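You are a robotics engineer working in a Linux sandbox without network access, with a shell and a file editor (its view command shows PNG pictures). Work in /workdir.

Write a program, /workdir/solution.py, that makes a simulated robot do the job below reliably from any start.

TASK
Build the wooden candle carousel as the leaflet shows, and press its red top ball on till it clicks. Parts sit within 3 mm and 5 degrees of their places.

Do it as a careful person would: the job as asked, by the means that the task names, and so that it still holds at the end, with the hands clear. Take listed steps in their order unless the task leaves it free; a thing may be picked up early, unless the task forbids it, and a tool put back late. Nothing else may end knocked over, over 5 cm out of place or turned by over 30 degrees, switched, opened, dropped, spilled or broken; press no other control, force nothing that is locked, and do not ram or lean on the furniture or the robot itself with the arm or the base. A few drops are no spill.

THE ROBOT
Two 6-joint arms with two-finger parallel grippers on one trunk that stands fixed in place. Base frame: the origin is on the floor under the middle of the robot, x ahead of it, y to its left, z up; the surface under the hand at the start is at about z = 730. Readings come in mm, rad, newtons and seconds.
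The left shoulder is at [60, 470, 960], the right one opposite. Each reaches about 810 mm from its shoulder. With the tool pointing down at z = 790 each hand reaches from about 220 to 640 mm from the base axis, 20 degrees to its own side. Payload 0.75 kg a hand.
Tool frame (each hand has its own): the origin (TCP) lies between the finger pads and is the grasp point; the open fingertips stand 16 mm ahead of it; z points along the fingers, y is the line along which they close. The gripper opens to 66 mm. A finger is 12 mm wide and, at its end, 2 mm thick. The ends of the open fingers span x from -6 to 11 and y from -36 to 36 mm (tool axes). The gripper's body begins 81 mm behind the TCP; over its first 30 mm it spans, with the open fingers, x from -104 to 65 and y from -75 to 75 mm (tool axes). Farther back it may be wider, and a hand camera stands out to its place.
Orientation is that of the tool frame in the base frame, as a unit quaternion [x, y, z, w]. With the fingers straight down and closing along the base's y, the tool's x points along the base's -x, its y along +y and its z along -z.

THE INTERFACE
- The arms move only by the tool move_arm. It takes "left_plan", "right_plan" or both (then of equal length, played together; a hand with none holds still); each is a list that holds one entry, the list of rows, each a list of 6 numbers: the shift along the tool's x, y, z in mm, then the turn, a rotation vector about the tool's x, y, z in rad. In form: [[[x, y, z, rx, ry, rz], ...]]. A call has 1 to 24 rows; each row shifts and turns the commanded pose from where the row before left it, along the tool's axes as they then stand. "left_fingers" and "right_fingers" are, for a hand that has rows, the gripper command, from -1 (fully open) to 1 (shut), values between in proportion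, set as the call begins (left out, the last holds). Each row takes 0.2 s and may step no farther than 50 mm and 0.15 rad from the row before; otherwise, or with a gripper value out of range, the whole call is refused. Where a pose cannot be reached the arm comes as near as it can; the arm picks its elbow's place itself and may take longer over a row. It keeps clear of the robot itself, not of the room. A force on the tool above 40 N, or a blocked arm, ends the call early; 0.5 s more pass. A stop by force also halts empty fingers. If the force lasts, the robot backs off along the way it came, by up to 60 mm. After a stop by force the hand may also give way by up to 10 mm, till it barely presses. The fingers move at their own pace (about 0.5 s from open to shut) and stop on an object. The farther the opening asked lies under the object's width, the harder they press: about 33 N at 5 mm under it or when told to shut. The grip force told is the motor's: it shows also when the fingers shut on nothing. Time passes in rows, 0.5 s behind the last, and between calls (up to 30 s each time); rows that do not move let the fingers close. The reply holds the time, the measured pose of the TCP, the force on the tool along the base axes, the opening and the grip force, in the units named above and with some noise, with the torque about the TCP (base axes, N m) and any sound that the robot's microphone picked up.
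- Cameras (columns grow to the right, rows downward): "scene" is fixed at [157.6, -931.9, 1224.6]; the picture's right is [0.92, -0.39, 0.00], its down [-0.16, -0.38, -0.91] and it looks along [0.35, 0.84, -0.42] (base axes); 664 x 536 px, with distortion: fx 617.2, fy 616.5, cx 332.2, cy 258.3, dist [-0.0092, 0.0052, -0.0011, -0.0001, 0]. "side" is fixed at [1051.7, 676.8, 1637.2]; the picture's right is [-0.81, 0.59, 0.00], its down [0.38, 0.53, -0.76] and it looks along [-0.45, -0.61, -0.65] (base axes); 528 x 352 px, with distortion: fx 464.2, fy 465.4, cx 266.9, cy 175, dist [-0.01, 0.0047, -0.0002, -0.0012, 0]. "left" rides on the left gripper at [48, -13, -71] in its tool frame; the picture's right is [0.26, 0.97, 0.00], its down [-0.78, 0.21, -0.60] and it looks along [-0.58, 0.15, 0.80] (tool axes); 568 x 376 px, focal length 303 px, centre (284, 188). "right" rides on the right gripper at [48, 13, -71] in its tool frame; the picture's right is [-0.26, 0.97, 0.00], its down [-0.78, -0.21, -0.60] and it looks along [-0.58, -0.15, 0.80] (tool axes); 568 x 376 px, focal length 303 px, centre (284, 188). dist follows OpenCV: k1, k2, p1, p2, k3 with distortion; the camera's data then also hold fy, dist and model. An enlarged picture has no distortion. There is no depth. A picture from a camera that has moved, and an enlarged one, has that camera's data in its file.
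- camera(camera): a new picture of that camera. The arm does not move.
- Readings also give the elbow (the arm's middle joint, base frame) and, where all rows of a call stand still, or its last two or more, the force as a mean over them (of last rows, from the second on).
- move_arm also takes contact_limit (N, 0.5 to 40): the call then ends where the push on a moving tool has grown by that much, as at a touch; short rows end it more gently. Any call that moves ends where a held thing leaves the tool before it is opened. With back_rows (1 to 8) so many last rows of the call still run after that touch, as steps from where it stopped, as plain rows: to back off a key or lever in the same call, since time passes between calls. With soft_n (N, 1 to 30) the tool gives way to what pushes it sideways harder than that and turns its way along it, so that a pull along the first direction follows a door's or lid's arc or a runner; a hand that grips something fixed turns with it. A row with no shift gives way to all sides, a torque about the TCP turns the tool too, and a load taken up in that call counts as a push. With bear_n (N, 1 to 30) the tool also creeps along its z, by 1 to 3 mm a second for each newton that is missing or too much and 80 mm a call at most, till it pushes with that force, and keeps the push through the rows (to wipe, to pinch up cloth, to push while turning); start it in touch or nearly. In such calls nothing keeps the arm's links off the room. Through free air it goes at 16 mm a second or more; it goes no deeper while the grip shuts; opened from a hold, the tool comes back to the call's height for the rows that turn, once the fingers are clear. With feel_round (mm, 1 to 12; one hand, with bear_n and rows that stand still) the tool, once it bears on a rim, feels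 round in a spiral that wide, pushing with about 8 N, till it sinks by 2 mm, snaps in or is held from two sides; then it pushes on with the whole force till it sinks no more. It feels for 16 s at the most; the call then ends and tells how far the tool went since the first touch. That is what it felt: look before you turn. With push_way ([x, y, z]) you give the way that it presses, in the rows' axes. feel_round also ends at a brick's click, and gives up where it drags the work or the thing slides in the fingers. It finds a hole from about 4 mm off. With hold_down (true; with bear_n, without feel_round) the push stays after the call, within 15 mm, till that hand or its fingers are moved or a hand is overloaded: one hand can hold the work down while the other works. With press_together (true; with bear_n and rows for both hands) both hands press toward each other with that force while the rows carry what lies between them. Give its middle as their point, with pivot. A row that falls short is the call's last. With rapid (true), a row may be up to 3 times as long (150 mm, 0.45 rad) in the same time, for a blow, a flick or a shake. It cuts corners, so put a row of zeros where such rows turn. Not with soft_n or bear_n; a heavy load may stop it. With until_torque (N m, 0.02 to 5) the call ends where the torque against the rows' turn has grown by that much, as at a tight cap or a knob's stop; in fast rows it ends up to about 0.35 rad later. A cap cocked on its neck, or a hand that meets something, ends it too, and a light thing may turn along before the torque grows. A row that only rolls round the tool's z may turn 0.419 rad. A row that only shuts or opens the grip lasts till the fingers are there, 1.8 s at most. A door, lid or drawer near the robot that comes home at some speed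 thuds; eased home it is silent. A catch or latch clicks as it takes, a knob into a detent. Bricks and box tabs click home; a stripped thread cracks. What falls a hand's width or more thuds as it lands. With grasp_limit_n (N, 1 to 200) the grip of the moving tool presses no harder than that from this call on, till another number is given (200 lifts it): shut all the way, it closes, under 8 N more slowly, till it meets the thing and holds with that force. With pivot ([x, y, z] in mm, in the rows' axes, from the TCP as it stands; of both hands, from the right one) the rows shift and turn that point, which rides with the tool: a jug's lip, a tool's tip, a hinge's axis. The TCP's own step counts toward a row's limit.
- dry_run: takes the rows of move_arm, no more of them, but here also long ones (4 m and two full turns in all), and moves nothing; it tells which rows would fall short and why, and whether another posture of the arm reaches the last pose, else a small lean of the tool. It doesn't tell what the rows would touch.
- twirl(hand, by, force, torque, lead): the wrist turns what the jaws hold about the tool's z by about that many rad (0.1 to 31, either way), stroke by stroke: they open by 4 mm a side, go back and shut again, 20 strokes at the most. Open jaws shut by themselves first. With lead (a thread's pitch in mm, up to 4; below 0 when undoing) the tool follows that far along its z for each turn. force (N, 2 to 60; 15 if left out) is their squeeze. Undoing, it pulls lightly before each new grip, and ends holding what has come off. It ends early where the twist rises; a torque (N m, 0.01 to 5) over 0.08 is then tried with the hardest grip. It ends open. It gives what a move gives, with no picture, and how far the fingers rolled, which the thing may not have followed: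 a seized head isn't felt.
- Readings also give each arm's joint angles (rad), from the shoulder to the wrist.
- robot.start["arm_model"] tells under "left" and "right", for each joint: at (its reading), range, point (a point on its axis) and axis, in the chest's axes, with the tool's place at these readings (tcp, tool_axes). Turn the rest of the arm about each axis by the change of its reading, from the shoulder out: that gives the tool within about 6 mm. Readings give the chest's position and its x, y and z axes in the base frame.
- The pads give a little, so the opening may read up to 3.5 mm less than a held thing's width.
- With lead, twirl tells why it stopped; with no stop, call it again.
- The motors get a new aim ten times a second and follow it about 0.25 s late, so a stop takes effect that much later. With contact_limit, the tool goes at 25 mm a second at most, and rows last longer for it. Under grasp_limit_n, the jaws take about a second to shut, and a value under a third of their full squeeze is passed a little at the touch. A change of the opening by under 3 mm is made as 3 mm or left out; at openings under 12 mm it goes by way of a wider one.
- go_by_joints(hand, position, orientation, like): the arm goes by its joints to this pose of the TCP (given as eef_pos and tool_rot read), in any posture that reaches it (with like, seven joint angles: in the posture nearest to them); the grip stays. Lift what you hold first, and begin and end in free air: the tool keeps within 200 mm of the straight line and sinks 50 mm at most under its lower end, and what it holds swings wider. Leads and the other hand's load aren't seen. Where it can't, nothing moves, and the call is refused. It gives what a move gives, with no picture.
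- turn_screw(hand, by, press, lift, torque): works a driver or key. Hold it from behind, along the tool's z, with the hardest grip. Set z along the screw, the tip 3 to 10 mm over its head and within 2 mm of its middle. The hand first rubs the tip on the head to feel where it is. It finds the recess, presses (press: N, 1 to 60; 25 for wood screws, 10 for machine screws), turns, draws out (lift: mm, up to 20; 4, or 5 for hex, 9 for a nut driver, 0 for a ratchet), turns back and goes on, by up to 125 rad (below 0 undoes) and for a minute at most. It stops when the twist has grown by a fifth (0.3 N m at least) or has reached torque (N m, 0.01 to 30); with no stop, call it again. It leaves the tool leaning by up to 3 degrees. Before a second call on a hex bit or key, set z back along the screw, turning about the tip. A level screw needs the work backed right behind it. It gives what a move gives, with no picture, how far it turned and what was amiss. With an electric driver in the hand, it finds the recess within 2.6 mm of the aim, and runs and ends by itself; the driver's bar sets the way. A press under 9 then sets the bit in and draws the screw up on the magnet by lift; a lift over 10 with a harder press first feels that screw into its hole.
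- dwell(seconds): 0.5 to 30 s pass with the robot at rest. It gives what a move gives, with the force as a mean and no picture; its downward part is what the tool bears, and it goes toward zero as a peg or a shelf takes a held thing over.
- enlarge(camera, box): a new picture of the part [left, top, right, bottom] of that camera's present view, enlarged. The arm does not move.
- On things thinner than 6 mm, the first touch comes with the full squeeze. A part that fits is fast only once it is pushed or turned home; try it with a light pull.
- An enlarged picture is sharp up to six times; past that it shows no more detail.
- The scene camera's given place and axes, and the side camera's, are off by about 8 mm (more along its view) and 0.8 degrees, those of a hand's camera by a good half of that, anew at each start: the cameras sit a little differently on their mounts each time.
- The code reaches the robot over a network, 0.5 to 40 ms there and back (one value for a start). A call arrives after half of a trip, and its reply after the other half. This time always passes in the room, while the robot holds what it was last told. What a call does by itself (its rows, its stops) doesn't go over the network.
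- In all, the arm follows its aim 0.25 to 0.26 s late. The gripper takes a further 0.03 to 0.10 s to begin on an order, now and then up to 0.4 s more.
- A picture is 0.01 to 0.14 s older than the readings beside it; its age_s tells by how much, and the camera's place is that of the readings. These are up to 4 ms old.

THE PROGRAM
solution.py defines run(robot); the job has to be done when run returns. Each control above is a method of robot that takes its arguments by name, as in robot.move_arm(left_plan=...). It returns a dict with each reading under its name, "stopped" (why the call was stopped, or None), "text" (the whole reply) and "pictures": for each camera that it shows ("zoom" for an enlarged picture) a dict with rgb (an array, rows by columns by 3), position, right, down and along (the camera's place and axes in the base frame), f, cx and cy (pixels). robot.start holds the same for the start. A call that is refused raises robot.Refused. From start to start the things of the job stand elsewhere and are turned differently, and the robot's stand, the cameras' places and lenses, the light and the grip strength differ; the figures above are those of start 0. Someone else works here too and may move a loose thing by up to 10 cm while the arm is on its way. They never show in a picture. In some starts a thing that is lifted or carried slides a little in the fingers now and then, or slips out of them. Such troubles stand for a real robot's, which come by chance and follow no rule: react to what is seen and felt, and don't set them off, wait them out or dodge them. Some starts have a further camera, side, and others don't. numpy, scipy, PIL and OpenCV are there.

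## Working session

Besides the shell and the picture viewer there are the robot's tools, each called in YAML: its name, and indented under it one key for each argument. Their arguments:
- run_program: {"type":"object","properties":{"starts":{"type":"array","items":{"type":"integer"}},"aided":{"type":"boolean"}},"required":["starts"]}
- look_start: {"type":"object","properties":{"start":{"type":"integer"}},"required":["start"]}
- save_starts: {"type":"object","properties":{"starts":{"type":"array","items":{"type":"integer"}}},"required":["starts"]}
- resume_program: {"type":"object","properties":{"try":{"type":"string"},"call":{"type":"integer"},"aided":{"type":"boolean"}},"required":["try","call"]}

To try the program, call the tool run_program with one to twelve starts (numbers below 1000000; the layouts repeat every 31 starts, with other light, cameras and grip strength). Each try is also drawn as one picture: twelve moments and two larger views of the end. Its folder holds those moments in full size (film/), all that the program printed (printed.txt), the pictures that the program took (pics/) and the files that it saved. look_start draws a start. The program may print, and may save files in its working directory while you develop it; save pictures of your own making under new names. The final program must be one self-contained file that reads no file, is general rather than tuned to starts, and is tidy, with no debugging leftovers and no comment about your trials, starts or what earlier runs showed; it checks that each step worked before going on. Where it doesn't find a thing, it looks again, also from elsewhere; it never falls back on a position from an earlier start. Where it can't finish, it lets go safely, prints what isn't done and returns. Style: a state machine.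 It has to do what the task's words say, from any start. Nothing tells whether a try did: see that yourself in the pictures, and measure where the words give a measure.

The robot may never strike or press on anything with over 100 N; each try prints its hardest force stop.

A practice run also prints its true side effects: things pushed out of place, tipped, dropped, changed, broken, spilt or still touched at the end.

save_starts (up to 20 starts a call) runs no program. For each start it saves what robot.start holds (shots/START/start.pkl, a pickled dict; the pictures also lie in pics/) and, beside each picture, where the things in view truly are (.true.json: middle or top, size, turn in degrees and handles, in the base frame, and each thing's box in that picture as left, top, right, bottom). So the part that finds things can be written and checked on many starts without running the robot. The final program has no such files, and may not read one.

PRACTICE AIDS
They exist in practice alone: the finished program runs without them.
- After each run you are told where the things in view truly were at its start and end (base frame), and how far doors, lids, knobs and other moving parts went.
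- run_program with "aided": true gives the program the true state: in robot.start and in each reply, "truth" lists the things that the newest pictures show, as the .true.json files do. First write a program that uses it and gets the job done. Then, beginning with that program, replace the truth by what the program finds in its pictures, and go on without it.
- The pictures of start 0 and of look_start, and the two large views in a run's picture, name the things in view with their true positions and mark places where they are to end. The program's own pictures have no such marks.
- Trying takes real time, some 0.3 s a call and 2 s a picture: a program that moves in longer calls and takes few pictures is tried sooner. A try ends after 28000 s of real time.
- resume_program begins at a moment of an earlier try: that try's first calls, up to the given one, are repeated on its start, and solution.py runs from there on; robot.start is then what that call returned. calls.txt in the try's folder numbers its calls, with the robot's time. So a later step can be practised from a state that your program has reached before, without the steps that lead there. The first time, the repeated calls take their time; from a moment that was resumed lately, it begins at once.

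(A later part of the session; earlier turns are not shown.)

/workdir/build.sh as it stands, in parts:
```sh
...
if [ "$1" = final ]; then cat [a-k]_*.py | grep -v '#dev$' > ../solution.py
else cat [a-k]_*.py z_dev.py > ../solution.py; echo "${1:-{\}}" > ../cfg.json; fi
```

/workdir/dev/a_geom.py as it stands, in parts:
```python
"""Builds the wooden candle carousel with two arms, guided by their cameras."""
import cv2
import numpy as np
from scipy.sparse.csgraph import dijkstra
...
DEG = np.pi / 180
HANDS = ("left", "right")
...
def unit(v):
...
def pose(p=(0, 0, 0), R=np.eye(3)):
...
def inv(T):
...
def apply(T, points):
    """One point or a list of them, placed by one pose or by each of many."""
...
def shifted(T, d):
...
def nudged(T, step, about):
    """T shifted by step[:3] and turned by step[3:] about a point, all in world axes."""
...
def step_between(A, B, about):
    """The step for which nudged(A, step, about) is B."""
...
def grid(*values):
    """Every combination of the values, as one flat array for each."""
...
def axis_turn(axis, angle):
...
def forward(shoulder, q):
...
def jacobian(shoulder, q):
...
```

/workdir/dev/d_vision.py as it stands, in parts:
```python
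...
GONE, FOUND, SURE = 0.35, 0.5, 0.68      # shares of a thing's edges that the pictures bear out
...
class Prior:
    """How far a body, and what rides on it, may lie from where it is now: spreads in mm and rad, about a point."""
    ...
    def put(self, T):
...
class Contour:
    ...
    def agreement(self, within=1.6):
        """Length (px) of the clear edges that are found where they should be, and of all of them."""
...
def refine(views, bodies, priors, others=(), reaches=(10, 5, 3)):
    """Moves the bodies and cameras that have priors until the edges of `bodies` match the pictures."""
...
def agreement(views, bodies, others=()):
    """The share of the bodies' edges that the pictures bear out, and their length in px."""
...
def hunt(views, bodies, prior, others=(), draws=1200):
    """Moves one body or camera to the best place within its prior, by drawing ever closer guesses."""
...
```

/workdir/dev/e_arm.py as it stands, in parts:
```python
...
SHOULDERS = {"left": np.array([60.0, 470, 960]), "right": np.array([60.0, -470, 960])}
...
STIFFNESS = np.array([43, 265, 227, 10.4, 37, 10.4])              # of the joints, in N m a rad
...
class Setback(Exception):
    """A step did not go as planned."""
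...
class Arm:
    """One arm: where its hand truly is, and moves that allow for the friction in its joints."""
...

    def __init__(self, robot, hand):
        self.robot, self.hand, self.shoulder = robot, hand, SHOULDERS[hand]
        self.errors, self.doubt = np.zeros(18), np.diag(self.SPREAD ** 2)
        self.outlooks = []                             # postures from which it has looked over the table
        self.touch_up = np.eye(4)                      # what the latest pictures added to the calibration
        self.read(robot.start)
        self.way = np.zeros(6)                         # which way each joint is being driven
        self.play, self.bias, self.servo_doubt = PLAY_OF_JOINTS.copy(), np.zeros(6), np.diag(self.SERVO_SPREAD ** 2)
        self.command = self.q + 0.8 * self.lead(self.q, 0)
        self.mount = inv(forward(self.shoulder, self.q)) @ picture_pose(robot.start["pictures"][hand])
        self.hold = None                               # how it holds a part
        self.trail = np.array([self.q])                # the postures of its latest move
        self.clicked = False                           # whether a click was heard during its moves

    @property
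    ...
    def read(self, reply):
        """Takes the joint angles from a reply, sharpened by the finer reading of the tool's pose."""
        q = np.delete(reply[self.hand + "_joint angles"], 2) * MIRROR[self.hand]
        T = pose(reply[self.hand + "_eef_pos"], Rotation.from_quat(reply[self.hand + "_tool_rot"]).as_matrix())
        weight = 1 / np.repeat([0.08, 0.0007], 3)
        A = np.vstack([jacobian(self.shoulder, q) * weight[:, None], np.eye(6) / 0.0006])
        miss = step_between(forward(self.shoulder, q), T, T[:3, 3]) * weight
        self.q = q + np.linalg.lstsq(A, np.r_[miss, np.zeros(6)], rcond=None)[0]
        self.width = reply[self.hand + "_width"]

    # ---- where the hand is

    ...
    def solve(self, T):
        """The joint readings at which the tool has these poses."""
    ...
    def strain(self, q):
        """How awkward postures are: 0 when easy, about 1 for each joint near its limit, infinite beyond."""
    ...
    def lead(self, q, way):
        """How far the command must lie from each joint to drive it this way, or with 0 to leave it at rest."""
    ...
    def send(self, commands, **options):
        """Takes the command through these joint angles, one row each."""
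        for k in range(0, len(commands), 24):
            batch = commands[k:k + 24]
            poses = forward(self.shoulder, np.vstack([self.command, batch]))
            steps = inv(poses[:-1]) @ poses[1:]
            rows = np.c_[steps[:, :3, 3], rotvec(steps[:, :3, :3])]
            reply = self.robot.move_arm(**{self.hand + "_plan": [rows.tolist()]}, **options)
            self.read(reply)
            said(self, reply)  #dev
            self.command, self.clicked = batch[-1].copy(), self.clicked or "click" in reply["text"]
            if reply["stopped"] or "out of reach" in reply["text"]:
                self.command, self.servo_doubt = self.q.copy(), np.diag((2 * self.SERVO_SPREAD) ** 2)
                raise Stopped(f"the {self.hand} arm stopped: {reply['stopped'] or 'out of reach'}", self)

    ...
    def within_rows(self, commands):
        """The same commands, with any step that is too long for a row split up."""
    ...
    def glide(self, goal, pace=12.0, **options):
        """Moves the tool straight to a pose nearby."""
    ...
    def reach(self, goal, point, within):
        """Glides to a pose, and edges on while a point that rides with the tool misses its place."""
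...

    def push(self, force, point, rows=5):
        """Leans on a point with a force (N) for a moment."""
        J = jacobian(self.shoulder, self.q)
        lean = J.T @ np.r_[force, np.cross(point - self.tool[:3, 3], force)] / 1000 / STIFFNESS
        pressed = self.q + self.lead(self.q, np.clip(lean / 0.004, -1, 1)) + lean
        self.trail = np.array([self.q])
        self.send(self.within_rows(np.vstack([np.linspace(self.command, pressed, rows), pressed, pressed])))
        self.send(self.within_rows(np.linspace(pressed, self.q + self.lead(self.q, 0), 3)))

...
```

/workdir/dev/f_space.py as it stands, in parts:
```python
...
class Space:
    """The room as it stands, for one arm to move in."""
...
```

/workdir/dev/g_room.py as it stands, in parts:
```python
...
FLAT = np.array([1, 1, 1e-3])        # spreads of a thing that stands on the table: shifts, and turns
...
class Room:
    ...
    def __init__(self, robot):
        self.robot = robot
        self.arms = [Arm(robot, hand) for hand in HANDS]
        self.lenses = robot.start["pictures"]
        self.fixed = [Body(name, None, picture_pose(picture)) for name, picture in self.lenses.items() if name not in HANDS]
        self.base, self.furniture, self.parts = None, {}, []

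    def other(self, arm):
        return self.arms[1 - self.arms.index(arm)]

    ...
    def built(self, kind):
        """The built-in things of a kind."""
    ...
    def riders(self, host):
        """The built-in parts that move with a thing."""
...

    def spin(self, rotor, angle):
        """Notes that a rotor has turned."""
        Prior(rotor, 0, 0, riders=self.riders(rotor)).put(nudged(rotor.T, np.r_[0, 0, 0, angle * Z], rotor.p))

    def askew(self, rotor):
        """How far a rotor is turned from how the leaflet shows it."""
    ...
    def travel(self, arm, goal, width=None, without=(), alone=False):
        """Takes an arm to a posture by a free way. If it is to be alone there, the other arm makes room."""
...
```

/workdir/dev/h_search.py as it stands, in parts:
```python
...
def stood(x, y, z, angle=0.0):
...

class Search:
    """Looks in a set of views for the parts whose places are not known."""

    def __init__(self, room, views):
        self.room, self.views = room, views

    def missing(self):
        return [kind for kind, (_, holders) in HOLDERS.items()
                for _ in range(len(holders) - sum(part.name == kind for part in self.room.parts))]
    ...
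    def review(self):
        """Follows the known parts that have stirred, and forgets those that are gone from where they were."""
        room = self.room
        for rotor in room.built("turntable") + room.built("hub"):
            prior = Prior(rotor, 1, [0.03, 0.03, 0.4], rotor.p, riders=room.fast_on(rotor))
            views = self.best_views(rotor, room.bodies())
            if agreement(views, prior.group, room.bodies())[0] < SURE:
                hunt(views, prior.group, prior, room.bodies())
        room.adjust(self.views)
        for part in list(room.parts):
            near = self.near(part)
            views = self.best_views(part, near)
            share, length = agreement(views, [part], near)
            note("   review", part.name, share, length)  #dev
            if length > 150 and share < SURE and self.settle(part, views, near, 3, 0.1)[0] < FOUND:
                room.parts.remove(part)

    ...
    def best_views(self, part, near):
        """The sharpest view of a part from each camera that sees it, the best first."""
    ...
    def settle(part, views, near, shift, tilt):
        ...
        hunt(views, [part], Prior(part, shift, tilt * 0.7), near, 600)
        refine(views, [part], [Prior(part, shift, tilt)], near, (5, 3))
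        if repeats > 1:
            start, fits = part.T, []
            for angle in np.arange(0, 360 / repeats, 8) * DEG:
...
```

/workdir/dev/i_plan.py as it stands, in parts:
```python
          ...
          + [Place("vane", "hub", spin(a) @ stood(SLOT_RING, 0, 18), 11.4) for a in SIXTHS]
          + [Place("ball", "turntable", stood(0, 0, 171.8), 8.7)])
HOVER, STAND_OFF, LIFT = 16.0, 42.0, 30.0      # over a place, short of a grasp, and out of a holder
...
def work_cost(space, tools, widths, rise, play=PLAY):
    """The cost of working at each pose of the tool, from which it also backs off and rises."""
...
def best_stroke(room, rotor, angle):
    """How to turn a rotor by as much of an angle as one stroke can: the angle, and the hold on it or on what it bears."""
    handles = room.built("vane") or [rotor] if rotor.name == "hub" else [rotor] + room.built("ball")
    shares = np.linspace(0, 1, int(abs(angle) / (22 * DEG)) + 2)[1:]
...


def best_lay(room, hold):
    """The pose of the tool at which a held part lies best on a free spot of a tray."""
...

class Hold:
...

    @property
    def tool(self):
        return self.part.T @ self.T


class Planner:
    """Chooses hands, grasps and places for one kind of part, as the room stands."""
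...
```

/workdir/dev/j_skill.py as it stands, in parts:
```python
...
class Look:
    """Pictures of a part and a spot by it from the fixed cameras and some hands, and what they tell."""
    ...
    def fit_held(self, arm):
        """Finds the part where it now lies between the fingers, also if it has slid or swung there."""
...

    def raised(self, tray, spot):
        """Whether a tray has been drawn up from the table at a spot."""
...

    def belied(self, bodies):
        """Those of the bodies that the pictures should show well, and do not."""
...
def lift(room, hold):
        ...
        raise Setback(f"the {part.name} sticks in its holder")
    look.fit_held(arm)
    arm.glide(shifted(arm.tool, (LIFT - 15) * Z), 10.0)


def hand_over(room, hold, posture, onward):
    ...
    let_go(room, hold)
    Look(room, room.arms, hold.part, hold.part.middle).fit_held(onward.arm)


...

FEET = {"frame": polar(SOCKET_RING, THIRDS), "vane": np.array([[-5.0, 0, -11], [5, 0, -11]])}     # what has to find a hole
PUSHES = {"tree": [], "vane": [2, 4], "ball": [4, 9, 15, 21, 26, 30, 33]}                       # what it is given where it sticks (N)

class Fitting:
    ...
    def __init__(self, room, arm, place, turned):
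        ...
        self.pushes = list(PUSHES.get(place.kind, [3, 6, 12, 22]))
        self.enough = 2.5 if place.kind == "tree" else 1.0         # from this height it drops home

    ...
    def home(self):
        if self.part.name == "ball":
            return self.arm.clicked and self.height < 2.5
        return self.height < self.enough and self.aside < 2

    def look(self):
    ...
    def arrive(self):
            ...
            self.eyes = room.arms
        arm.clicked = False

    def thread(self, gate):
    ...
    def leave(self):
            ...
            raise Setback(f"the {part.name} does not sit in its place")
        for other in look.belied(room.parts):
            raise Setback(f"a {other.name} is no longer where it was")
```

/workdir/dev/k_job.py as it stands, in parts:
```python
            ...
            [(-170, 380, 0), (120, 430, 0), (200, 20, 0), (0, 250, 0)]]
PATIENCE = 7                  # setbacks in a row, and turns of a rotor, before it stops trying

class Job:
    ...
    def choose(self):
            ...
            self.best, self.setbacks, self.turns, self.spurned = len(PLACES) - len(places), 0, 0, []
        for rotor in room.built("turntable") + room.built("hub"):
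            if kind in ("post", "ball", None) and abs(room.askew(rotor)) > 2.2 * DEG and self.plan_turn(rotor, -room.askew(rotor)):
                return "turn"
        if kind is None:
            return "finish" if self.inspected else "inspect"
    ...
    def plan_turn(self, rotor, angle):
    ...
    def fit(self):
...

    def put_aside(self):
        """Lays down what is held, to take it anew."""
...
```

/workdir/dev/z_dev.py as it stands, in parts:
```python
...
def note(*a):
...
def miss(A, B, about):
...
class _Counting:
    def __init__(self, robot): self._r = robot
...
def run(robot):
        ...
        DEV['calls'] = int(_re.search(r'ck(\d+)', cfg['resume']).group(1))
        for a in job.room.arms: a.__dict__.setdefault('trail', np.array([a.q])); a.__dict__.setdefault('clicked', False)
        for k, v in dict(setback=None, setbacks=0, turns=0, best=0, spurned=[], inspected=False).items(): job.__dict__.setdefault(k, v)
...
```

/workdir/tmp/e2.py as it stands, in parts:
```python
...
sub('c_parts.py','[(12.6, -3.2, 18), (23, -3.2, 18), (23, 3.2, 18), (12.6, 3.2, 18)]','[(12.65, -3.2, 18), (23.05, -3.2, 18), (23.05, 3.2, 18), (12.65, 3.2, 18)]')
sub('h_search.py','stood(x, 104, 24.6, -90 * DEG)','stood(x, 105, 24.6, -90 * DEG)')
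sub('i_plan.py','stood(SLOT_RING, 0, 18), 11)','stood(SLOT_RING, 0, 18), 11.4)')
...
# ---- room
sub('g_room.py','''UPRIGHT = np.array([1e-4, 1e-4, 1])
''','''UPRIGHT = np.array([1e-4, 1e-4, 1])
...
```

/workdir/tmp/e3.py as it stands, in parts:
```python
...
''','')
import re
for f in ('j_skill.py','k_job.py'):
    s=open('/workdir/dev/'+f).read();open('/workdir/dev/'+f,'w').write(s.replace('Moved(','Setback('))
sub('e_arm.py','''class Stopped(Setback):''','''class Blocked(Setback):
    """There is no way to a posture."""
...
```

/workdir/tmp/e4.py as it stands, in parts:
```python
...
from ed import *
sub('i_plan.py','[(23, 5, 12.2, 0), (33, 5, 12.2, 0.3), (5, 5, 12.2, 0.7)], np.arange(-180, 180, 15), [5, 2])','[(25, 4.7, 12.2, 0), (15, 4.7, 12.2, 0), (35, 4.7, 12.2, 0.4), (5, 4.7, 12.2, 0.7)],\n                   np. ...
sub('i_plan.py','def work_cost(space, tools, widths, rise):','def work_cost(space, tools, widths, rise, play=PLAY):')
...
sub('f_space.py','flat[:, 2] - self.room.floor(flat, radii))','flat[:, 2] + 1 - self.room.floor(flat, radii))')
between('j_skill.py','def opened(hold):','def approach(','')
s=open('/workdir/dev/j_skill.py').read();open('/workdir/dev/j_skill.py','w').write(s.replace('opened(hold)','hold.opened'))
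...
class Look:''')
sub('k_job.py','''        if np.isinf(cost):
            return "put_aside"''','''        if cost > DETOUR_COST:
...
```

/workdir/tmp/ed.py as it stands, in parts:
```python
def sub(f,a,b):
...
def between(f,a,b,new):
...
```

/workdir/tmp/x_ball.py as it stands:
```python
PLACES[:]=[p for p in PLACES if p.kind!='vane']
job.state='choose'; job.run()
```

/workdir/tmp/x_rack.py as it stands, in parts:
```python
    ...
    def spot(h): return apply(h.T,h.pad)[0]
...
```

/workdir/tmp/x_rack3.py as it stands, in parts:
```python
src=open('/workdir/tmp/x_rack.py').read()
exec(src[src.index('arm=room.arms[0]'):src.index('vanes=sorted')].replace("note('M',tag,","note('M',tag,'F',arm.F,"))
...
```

```bash
cd /workdir && head -20 dev/a_geom.py && cat > tmp/e1.py <<'EOF'
import sys; sys.path.insert(0,'/workdir/tmp')
from ed import *
# sounds
sub('e_arm.py','''    def __init__(self, robot, hand):
        self.robot, self.hand, self.shoulder = robot, hand, SHOULDERS[hand]
''','''    def __init__(self, robot, hand, sounds):
        self.robot, self.hand, self.shoulder, self.sounds = robot, hand, SHOULDERS[hand], sounds
''')
sub('e_arm.py','''        self.clicked = False                           # whether a click was heard during its moves
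''','')
sub('e_arm.py','''        self.width = reply[self.hand + "_width"]
''','''        self.width = reply[self.hand + "_width"]
        self.sounds += re.findall(r"\\b(click|snap|pop)\\b", " ".join(re.findall(r"heard:.*", reply["text"])))
''')
sub('e_arm.py','''            self.command, self.clicked = batch[-1].copy(), self.clicked or "click" in reply["text"]
''','''            self.command = batch[-1].copy()
''')
between('e_arm.py','    def push(self, force, point, rows=5):','        self.trail = np.array([self.q])\n        self.send(self.within_rows(np.vstack([np.linspace(self.command, pressed','''    def lean(self, q, force, point):
        """How far the command must lie beyond the joints for the hand to bear on a point with a force (N)."""
        torque = np.cross(point - forward(self.shoulder, q)[:3, 3], force)
        return jacobian(self.shoulder, q).T @ np.r_[force, torque] / 1000 / STIFFNESS

    def push(self, force, point, rows=5):
        """Leans on a point with a force for a moment."""
        lean = self.lean(self.q, force, point + forward(self.shoulder, self.q)[:3, 3] - self.tool[:3, 3])
        pressed = self.q + self.lead(self.q, np.clip(lean / 0.004, -1, 1)) + lean
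''')
sub('g_room.py','''        self.robot = robot
        self.arms = [Arm(robot, hand) for hand in HANDS]
''','''        self.robot, self.sounds = robot, []
        self.arms = [Arm(robot, hand, self.sounds) for hand in HANDS]
''')
sub('g_room.py','''    def other(self, arm):''','''    @property
    def clicked(self):
        """Whether the ball was heard to click on, and not to pop off since."""
        return bool(self.sounds) and self.sounds[-1] != "pop"

    def other(self, arm):''')
sub('g_room.py','''    def spin(self, rotor, angle):''','''    def lying_on(self, tray):
        """The loose parts on a tray."""
        return [part for part in self.parts if not part.place and all(part is not arm.held for arm in self.arms)
                and np.all(abs(apply(inv(tray.T), part.middle))[:2] < [150, 130])]

    def spin(self, rotor, angle):''')
# flip
sub('h_search.py','''class Search:''','''def right_way_up(views, part, others):
    """A vane looks the same either way up but for its peg: turns it over if the pictures show the peg on the other side."""
    if part.name == "vane" and not part.place:
        ways = []
        for part.T in (part.T, part.T @ nudged(np.eye(4), np.r_[0, 0, 0, np.pi * X], 4.75 * Z)):
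            share, length = agreement(views, [part], others)
            ways.append(((share - GONE) * length, part.T))
        part.T = max(ways, key=first)[1]


class Search:''')
sub('h_search.py','''        refine(views, [part], [Prior(part, shift, tilt)], near, (5, 3))
        if repeats > 1:''','''        refine(views, [part], [Prior(part, shift, tilt)], near, (5, 3))
        right_way_up(views, part, near)
        if repeats > 1:''')
sub('h_search.py','''            views = self.best_views(part, near)
            share, length = agreement(views, [part], near)
''','''            views = self.best_views(part, near)
            right_way_up(views, part, near)
            share, length = agreement(views, [part], near)
''')
between('j_skill.py','    def raised(self, tray, spot):','    def belied(','''    def right_way_up(self, arm):
        right_way_up(self.views, self.part, self.bodies)
        arm.hold.T = inv(self.part.T) @ arm.tool

    def raised(self, tray, spot):
        """Whether a tray has been drawn up from the table at a spot. If it has only slid, that is noted."""
        before, group = tray.T, [tray] + self.room.lying_on(tray)
        flat = agreement(self.wide, group, self.bodies)[0]
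        if flat > 0.78 or abs(apply(inv(before), spot))[:2].max() > 150:
            return False
        prior = Prior(tray, [2, 2, 1], [0.035, 0.035, 0.01], tray.p + 130 * unit((tray.p - spot) * FLAT), riders=group[1:])
        hunt(self.wide, group, prior, self.bodies, 2400)
        refine(self.wide, group, [prior], self.bodies, (10, 5))
        step = step_between(before, tray.T, spot) * (agreement(self.wide, group, self.bodies)[0] > flat + 0.08)
        note("raised?", flat, agreement(self.wide, group, self.bodies)[0], step[:3].round(1))  #dev
        prior.put(nudged(before, step * [1, 1, 0, 0, 0, 1], spot))
        return step[2] > 3.5

''')
sub('j_skill.py','''    look.fit_held(arm)
    arm.glide(shifted(arm.tool, (LIFT - 15) * Z), 10.0)
''','''    look.fit_held(arm)
    look.right_way_up(arm)
    arm.glide(shifted(arm.tool, (LIFT - 15) * Z), 10.0)
''')
sub('j_skill.py','''    Look(room, room.arms, hold.part, hold.part.middle).fit_held(onward.arm)
''','''    look = Look(room, room.arms, hold.part, hold.part.middle)
    look.fit_held(onward.arm)
    look.right_way_up(onward.arm)
''')
sub('j_skill.py','for other in look.belied(room.parts):','for other in look.belied(room.riders(room.base)):')
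# ball
sub('j_skill.py','''PUSHES = {"tree": [], "vane": [2, 4], "ball": [4, 9, 15, 21, 26, 30, 33]}                       # what it is given where it sticks (N)''',
'''PUSHES = {"tree": [], "vane": [2, 4], "ball": [2, 4]}                                           # what it is given where it sticks (N)''')
sub('j_skill.py','''        self.enough = 2.5 if place.kind == "tree" else 1.0         # from this height it drops home''','''        self.enough = 2.5 if place.kind in ("tree", "ball") else 1.0       # from this height it drops home''')
sub('j_skill.py','''        if self.part.name == "ball":
            return self.arm.clicked and self.height < 2.5
''','')
sub('j_skill.py','''        arm.clicked = False
''','''        room.sounds.clear()
''')
sub('j_skill.py','''FEET = {''','''def press_ball(room, ball):
    """Presses on the ball from above, ever harder, till it clicks."""
    arm, rest = best_press(room, ball)
    room.travel(arm, arm.solve(shifted(rest @ pose(-25 * Z), 15 * Z)), PARTED, alone=True)
    before = ball.middle
    if not Look(room, [arm], ball, ball.middle).fit(Prior(ball, 1.5, 0.04)):
        raise Setback("the ball is no longer where it was")
    rest, top = shifted(rest, ball.middle - before), apply(ball.T, 31 * Z)
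    arm.reach(shifted(rest, 8 * Z), top + 8 * Z, 2.0)
    arm.reach(shifted(rest, 2.5 * Z), top + 2.5 * Z, 1.0)
    for force in (3, 7, 11, 15, 19, 23, 27, 31):
        if not room.clicked and np.linalg.norm(apply(arm.tool @ inv(rest), top) - top) < 6:
            arm.push(-force * Z, top)
            note("press", force, miss(arm.tool, rest, top))  #dev
    arm.glide(shifted(arm.tool, 25 * Z), 6.0)
    if not room.clicked:
        raise Setback("the ball does not click")


FEET = {''')
sub('i_plan.py','stood(0, 0, 171.8), 8.7)','stood(0, 0, 173.5), 7.0)')
sub('i_plan.py','''def best_lay(room, hold):''','''PARTED, SADDLE = 7.0, np.array([-16.6, 0, 4.7])     # fingers so far apart ride on a ball whose middle lies there


def best_press(room, ball):
    """The hand, and its pose, in which the lower edges of the parted fingers ride on the ball."""
    tilt, azimuth = grid(np.array([62, 68, 74]) * DEG, np.arange(36) * 10 * DEG)
    middle, best = apply(ball.T, 21.4 * Z), (np.inf, None, None)
    tools = pose(middle, axis_turn(2, azimuth) @ axis_turn(1, np.pi + tilt)) @ pose(-SADDLE)
    for arm in room.arms:
        costs = work_cost(Space(room, arm, [ball], False), tools, PARTED, 25, 0) + 3 * abs(tilt - 68 * DEG)
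        for k in np.flatnonzero(np.isfinite(costs)):
            q = arm.solve(tools[k])
            lean = arm.lean(q, -31 * Z, middle)
            best = min(best, (costs[k] + arm.strain(q + lean) + 8 * np.linalg.norm(lean), arm, tools[k]), key=first)
    note("press plan", best[0])  #dev
    if best[1] is None:
        raise Setback("no way to press the ball")
    return best[1:]


def best_lay(room, hold):''')
sub('i_plan.py','[rotor] + room.built("ball")','room.built("ball") * room.clicked + [rotor]')
sub('k_job.py','''        for rotor in room.built("turntable") + room.built("hub"):
            if kind in ("post", "ball", None) and abs(room.askew(rotor)) > 2.2 * DEG and self.plan_turn(rotor, -room.askew(rotor)):
                return "turn"
''','''        if kind is None and not room.clicked:
            return "press"
        for rotor in room.built("hub") + room.built("turntable"):
            if abs(room.askew(rotor)) > ASKEW.get(kind, np.inf) and self.plan_turn(rotor, -room.askew(rotor)):
                return "turn"
''')
sub('k_job.py','''PATIENCE = 7 ''','''ASKEW = {"post": 2.2 * DEG, "ball": 2.2 * DEG, None: 4 * DEG}      # before these steps, and at the end, the rotors are set straight
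PATIENCE = 7 ''')
sub('k_job.py','''    def put_aside(self):''','''    def press(self):
        press_ball(self.room, self.room.built("ball")[0])
        self.inspected = False
        return "choose"

    def put_aside(self):''')
sub('a_geom.py','import cv2\n','import re\n\nimport cv2\n')
sub('z_dev.py','''a.__dict__.setdefault('clicked', False)''','''a.sounds = job.room.__dict__.setdefault('sounds', [])''')
EOF
./py tmp/e1.py; ./build.sh '{"resume":"runs/024_start17/ck0926_fetch.pkl","script":"tmp/x_ball.py","states":12,"forces":1,"raw":1}'
```

```text
"""Builds the wooden candle carousel with two arms, guided by their cameras."""
import cv2
import numpy as np
from scipy.sparse.csgraph import dijkstra
from scipy.spatial import ConvexHull, cKDTree
from scipy.spatial.distance import cdist
from scipy.spatial.transform import Rotation

X, Y, Z = np.eye(3)
DEG = np.pi / 180
HANDS = ("left", "right")


# ---------------------------------------------------------------- geometry

def unit(v):
    v = np.asarray(v, float)
    return v / np.maximum(np.linalg.norm(v, axis=-1, keepdims=True), 1e-12)
```

```bash
cd /workdir && ls && wc -l dev/*.py solution.py
```

```text
build.sh
cfg.json
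dev
devtools.py
geomfit.py
lg
mock0.py
mont.py
pics
plot.py
py
runs
shots
sm
solution.py
start0
tmp
   166 dev/a_geom.py
   155 dev/b_shape.py
   124 dev/c_parts.py
   290 dev/d_vision.py
   305 dev/e_arm.py
    72 dev/f_space.py
   256 dev/g_room.py
   178 dev/h_search.py
   280 dev/i_plan.py
   357 dev/j_skill.py
   218 dev/k_job.py
    52 dev/shapes_param.py
    16 dev/t1.py
    10 dev/t2.py
    32 dev/t3.py
    16 dev/t4.py
    14 dev/t5.py
    17 dev/t6.py
    38 dev/t7.py
    39 dev/t8.py
    26 dev/t9.py
    51 dev/xexp_lib.py
   131 dev/z_dev.py
  2532 solution.py
  5375 total
```

resume_program:
  try: "024_start17"
  call: 926

```text
start 17: the program ran to its end; ended at 1009 s after 103 calls; force stops 0; side effects: none; picture: runs/031_start17/film.png
truly, at the start (base frame, mm): carousel base middle [535.0, 0.0, 744.0], turned -90.0 degrees; carousel turntable middle [605.0, -327.0, 829.0], turned -90.0 degrees; little fir tree middle [560.0, 207.0, 767.0], turned -90.0 degrees; turned post middle [470.0, -172.0, 811.0], turned -90.0 degrees; small red candle middle [405.0, -172.0, 773.0], turned -90.0 degrees; little fir tree middle [560.0, 152.0, 767.0], turned -90.0 degrees; turned post middle [470.0, -252.0, 811.0], turned -90.0 degrees; small red candle middle [405.0, -252.0, 773.0], turned -90.0 degrees; little fir tree middle [620.0, 180.0, 767.0], turned -90.0 degrees; turned post middle [470.0, -332.0, 811.0], turned -90.0 degrees; small red candle middle [405.0, -332.0, 773.0], turned -90.0 degrees; three-armed top frame middle [592.0, -200.0, 751.0], turned -90.0 degrees; vane hub middle [364.0, 121.0, 746.0], turned 121.0 degrees; wooden vane middle [400.0, 310.0, 756.0], turned -90.0 degrees; wooden vane middle [446.0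, 310.0, 756.0], turned -90.0 degrees; wooden vane middle [492.0, 310.0, 756.0], turned -90.0 degrees
truly, at the end (base frame, mm): carousel base middle [535.0, 0.0, 744.0], turned -90.0 degrees; carousel turntable middle [535.0, 0.0, 838.0], turned 151.0 degrees; little fir tree middle [548.0, -22.0, 795.0], turned 47.0 degrees; turned post middle [593.0, 0.0, 821.0], turned -166.0 degrees; small red candle middle [573.0, -64.0, 781.0], turned 46.0 degrees; little fir tree middle [547.0, 23.0, 795.0], turned 121.0 degrees; turned post middle [506.0, 50.0, 820.0], turned 149.0 degrees; small red candle middle [572.0, 65.0, 781.0], turned 166.0 degrees; little fir tree middle [509.0, 0.0, 795.0], turned -132.0 degrees; turned post middle [506.0, -50.0, 820.0], turned -135.0 degrees; small red candle middle [460.0, 0.0, 781.0], turned 106.0 degrees; three-armed top frame middle [550.0, 0.0, 888.0], turned -89.0 degrees; vane hub middle [535.0, 0.0, 911.0], turned -150.0 degrees; wooden vane middle [400.0, 310.0, 756.0], turned -90.0 degrees; wooden vane middle [446.0, 311.0, 756.0], turned -90.0 degrees; wooden vane middle [492.0, 311.0, 756.0], turned -90.0 degrees
The carousel is built, and its top ball has clicked on.
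```

```bash
cd /workdir && V="review\| look \| end " W=140 ./lg 031_start17 0 150; cat tmp/x_ball.py
```

```text
926 ===== choose
926 plan ball 0.95 left -45 0.0
926 ===== fetch
927 force [1.0 -0.6 2.8] 34.0
932 force [-7.5 7.3 4.5] 34.0
933 force [-8.6 7.2 5.6] 34.0
933 at grasp [0.4 -0.2 0.5 -0.0 -0.2 0.2]
934 force [-7.8 6.7 5.4] 20.6
934 width 20.6 of 21.8
935 force [8.7 -8.1 -7.9] 20.6
940 force [8.0 -9.7 -7.4] 20.6
940 ===== carry
940 carry 0.35 0.35 None
940 ===== fit
941 force [7.4 0.9 8.2] 25.6
942 force [-10.7 10.5 -0.8] 20.6
943 force [-15.8 -8.7 -1.2] 25.6
949   seen [0.0 0.6 -0.0 0.1 0.1 -0.5] 0.6 24.08 host tilt 0.04
950 force [2.5 -1.7 3.5] 20.6
950   step 16.08 1.04 15.58
951 force [1.9 -1.3 5.0] 20.6
951   step 10.0 0.78 9.89
952 force [-0.9 0.0 -1.0] 20.6
952   step 9.89 0.67 9.59
958   seen [-2.2 1.9 0.0 0.5 1.7 0.2] 2.88 8.89 host tilt 0.13
959 force [4.4 -5.6 1.6] 20.6
959   step 9.0 0.2 10.21
965   seen [-0.2 0.3 0.0 -0.2 0.1 -0.2] 0.39 9.77 host tilt 0.13
966 force [7.6 -6.6 2.4] 20.6
966   step 3.5 0.34 5.66
967 force [6.9 -6.3 2.7] 20.6
967   step 3.16 0.35 5.55
968 force [4.8 -6.6 2.2] 20.6
968   step 3.05 0.33 5.44
974   seen [-0.1 0.3 0.0 -0.7 -0.5 -0.1] 0.35 5.35 host tilt 0.24
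975 force [5.6 -6.9 2.4] 20.6
975   step 2.85 0.54 4.95
976 force [6.9 -7.5 3.0] 20.6
976   step 2.45 0.33 2.7
982   seen [-0.0 0.5 0.0 -0.8 -0.8 0.0] 0.55 2.31 host tilt 0.33
983 force [-1.3 0.0 0.2] 33.6
984 force [11.9 -11.2 -1.5] 33.6
990 built [-0.1 -0.5 -0.1 -0.1 -0.1 -0.1] True
990 ===== choose
990 ===== press
990 press plan 2.41
991 force [6.6 -1.0 6.3] 33.6
992 force [12.4 10.7 -0.2] 7.1
993 force [2.1 1.7 4.6] 7.1
994 force [1.9 1.5 4.6] 7.1
999 force [-9.4 -11.1 2.0] 7.1
1000 force [1.5 2.3 4.1] 7.1
1001 force [0.6 -1.7 -1.3] 7.1
1002 force [2.3 3.3 8.7] 7.6
1003 force [0.5 0.6 0.5] 7.6
1003 press 3 [-1.4 -1.1 0.0 0.1 0.8 -0.4]
1004 force [6.3 10.7 12.5] 8.0
1005 force [-3.9 -5.3 -0.6] 7.6
1005 press 7 [-2.8 -1.0 0.2 1.8 2.2 -1.2]
1006 said right ['heard: snap']
1006 force [1.6 0.3 17.8] 7.8
1007 force [-2.7 -4.8 0.1] 7.6
1007 press 11 [-5.7 -1.1 -1.2 4.5 4.8 -2.6]
1008 force [0.0 0.5 -6.8] 7.1
1008 ===== choose
1008 ===== inspect
1009 force [-4.7 16.5 -7.6] 65.7
1012 force [-14.6 5.0 -4.4] 65.7
1015 force [8.4 -1.4 6.3] 65.7
1016 force [6.8 -1.1 5.7] 65.7
1017 force [5.0 9.9 2.2] 65.9
1020 force [0.4 1.1 4.2] 65.9
1021 force [-2.2 0.8 3.1] 65.9
1022 force [-0.2 1.1 4.7] 65.9
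1025 force [2.6 0.1 -6.1] 65.9
1027 ===== choose
1027 ===== finish
1028 force [3.6 1.8 4.8] 65.7
1029 force [-4.2 -0.7 -3.8] 65.9
PLACES[:]=[p for p in PLACES if p.kind!='vane']
job.state='choose'; job.run()
```

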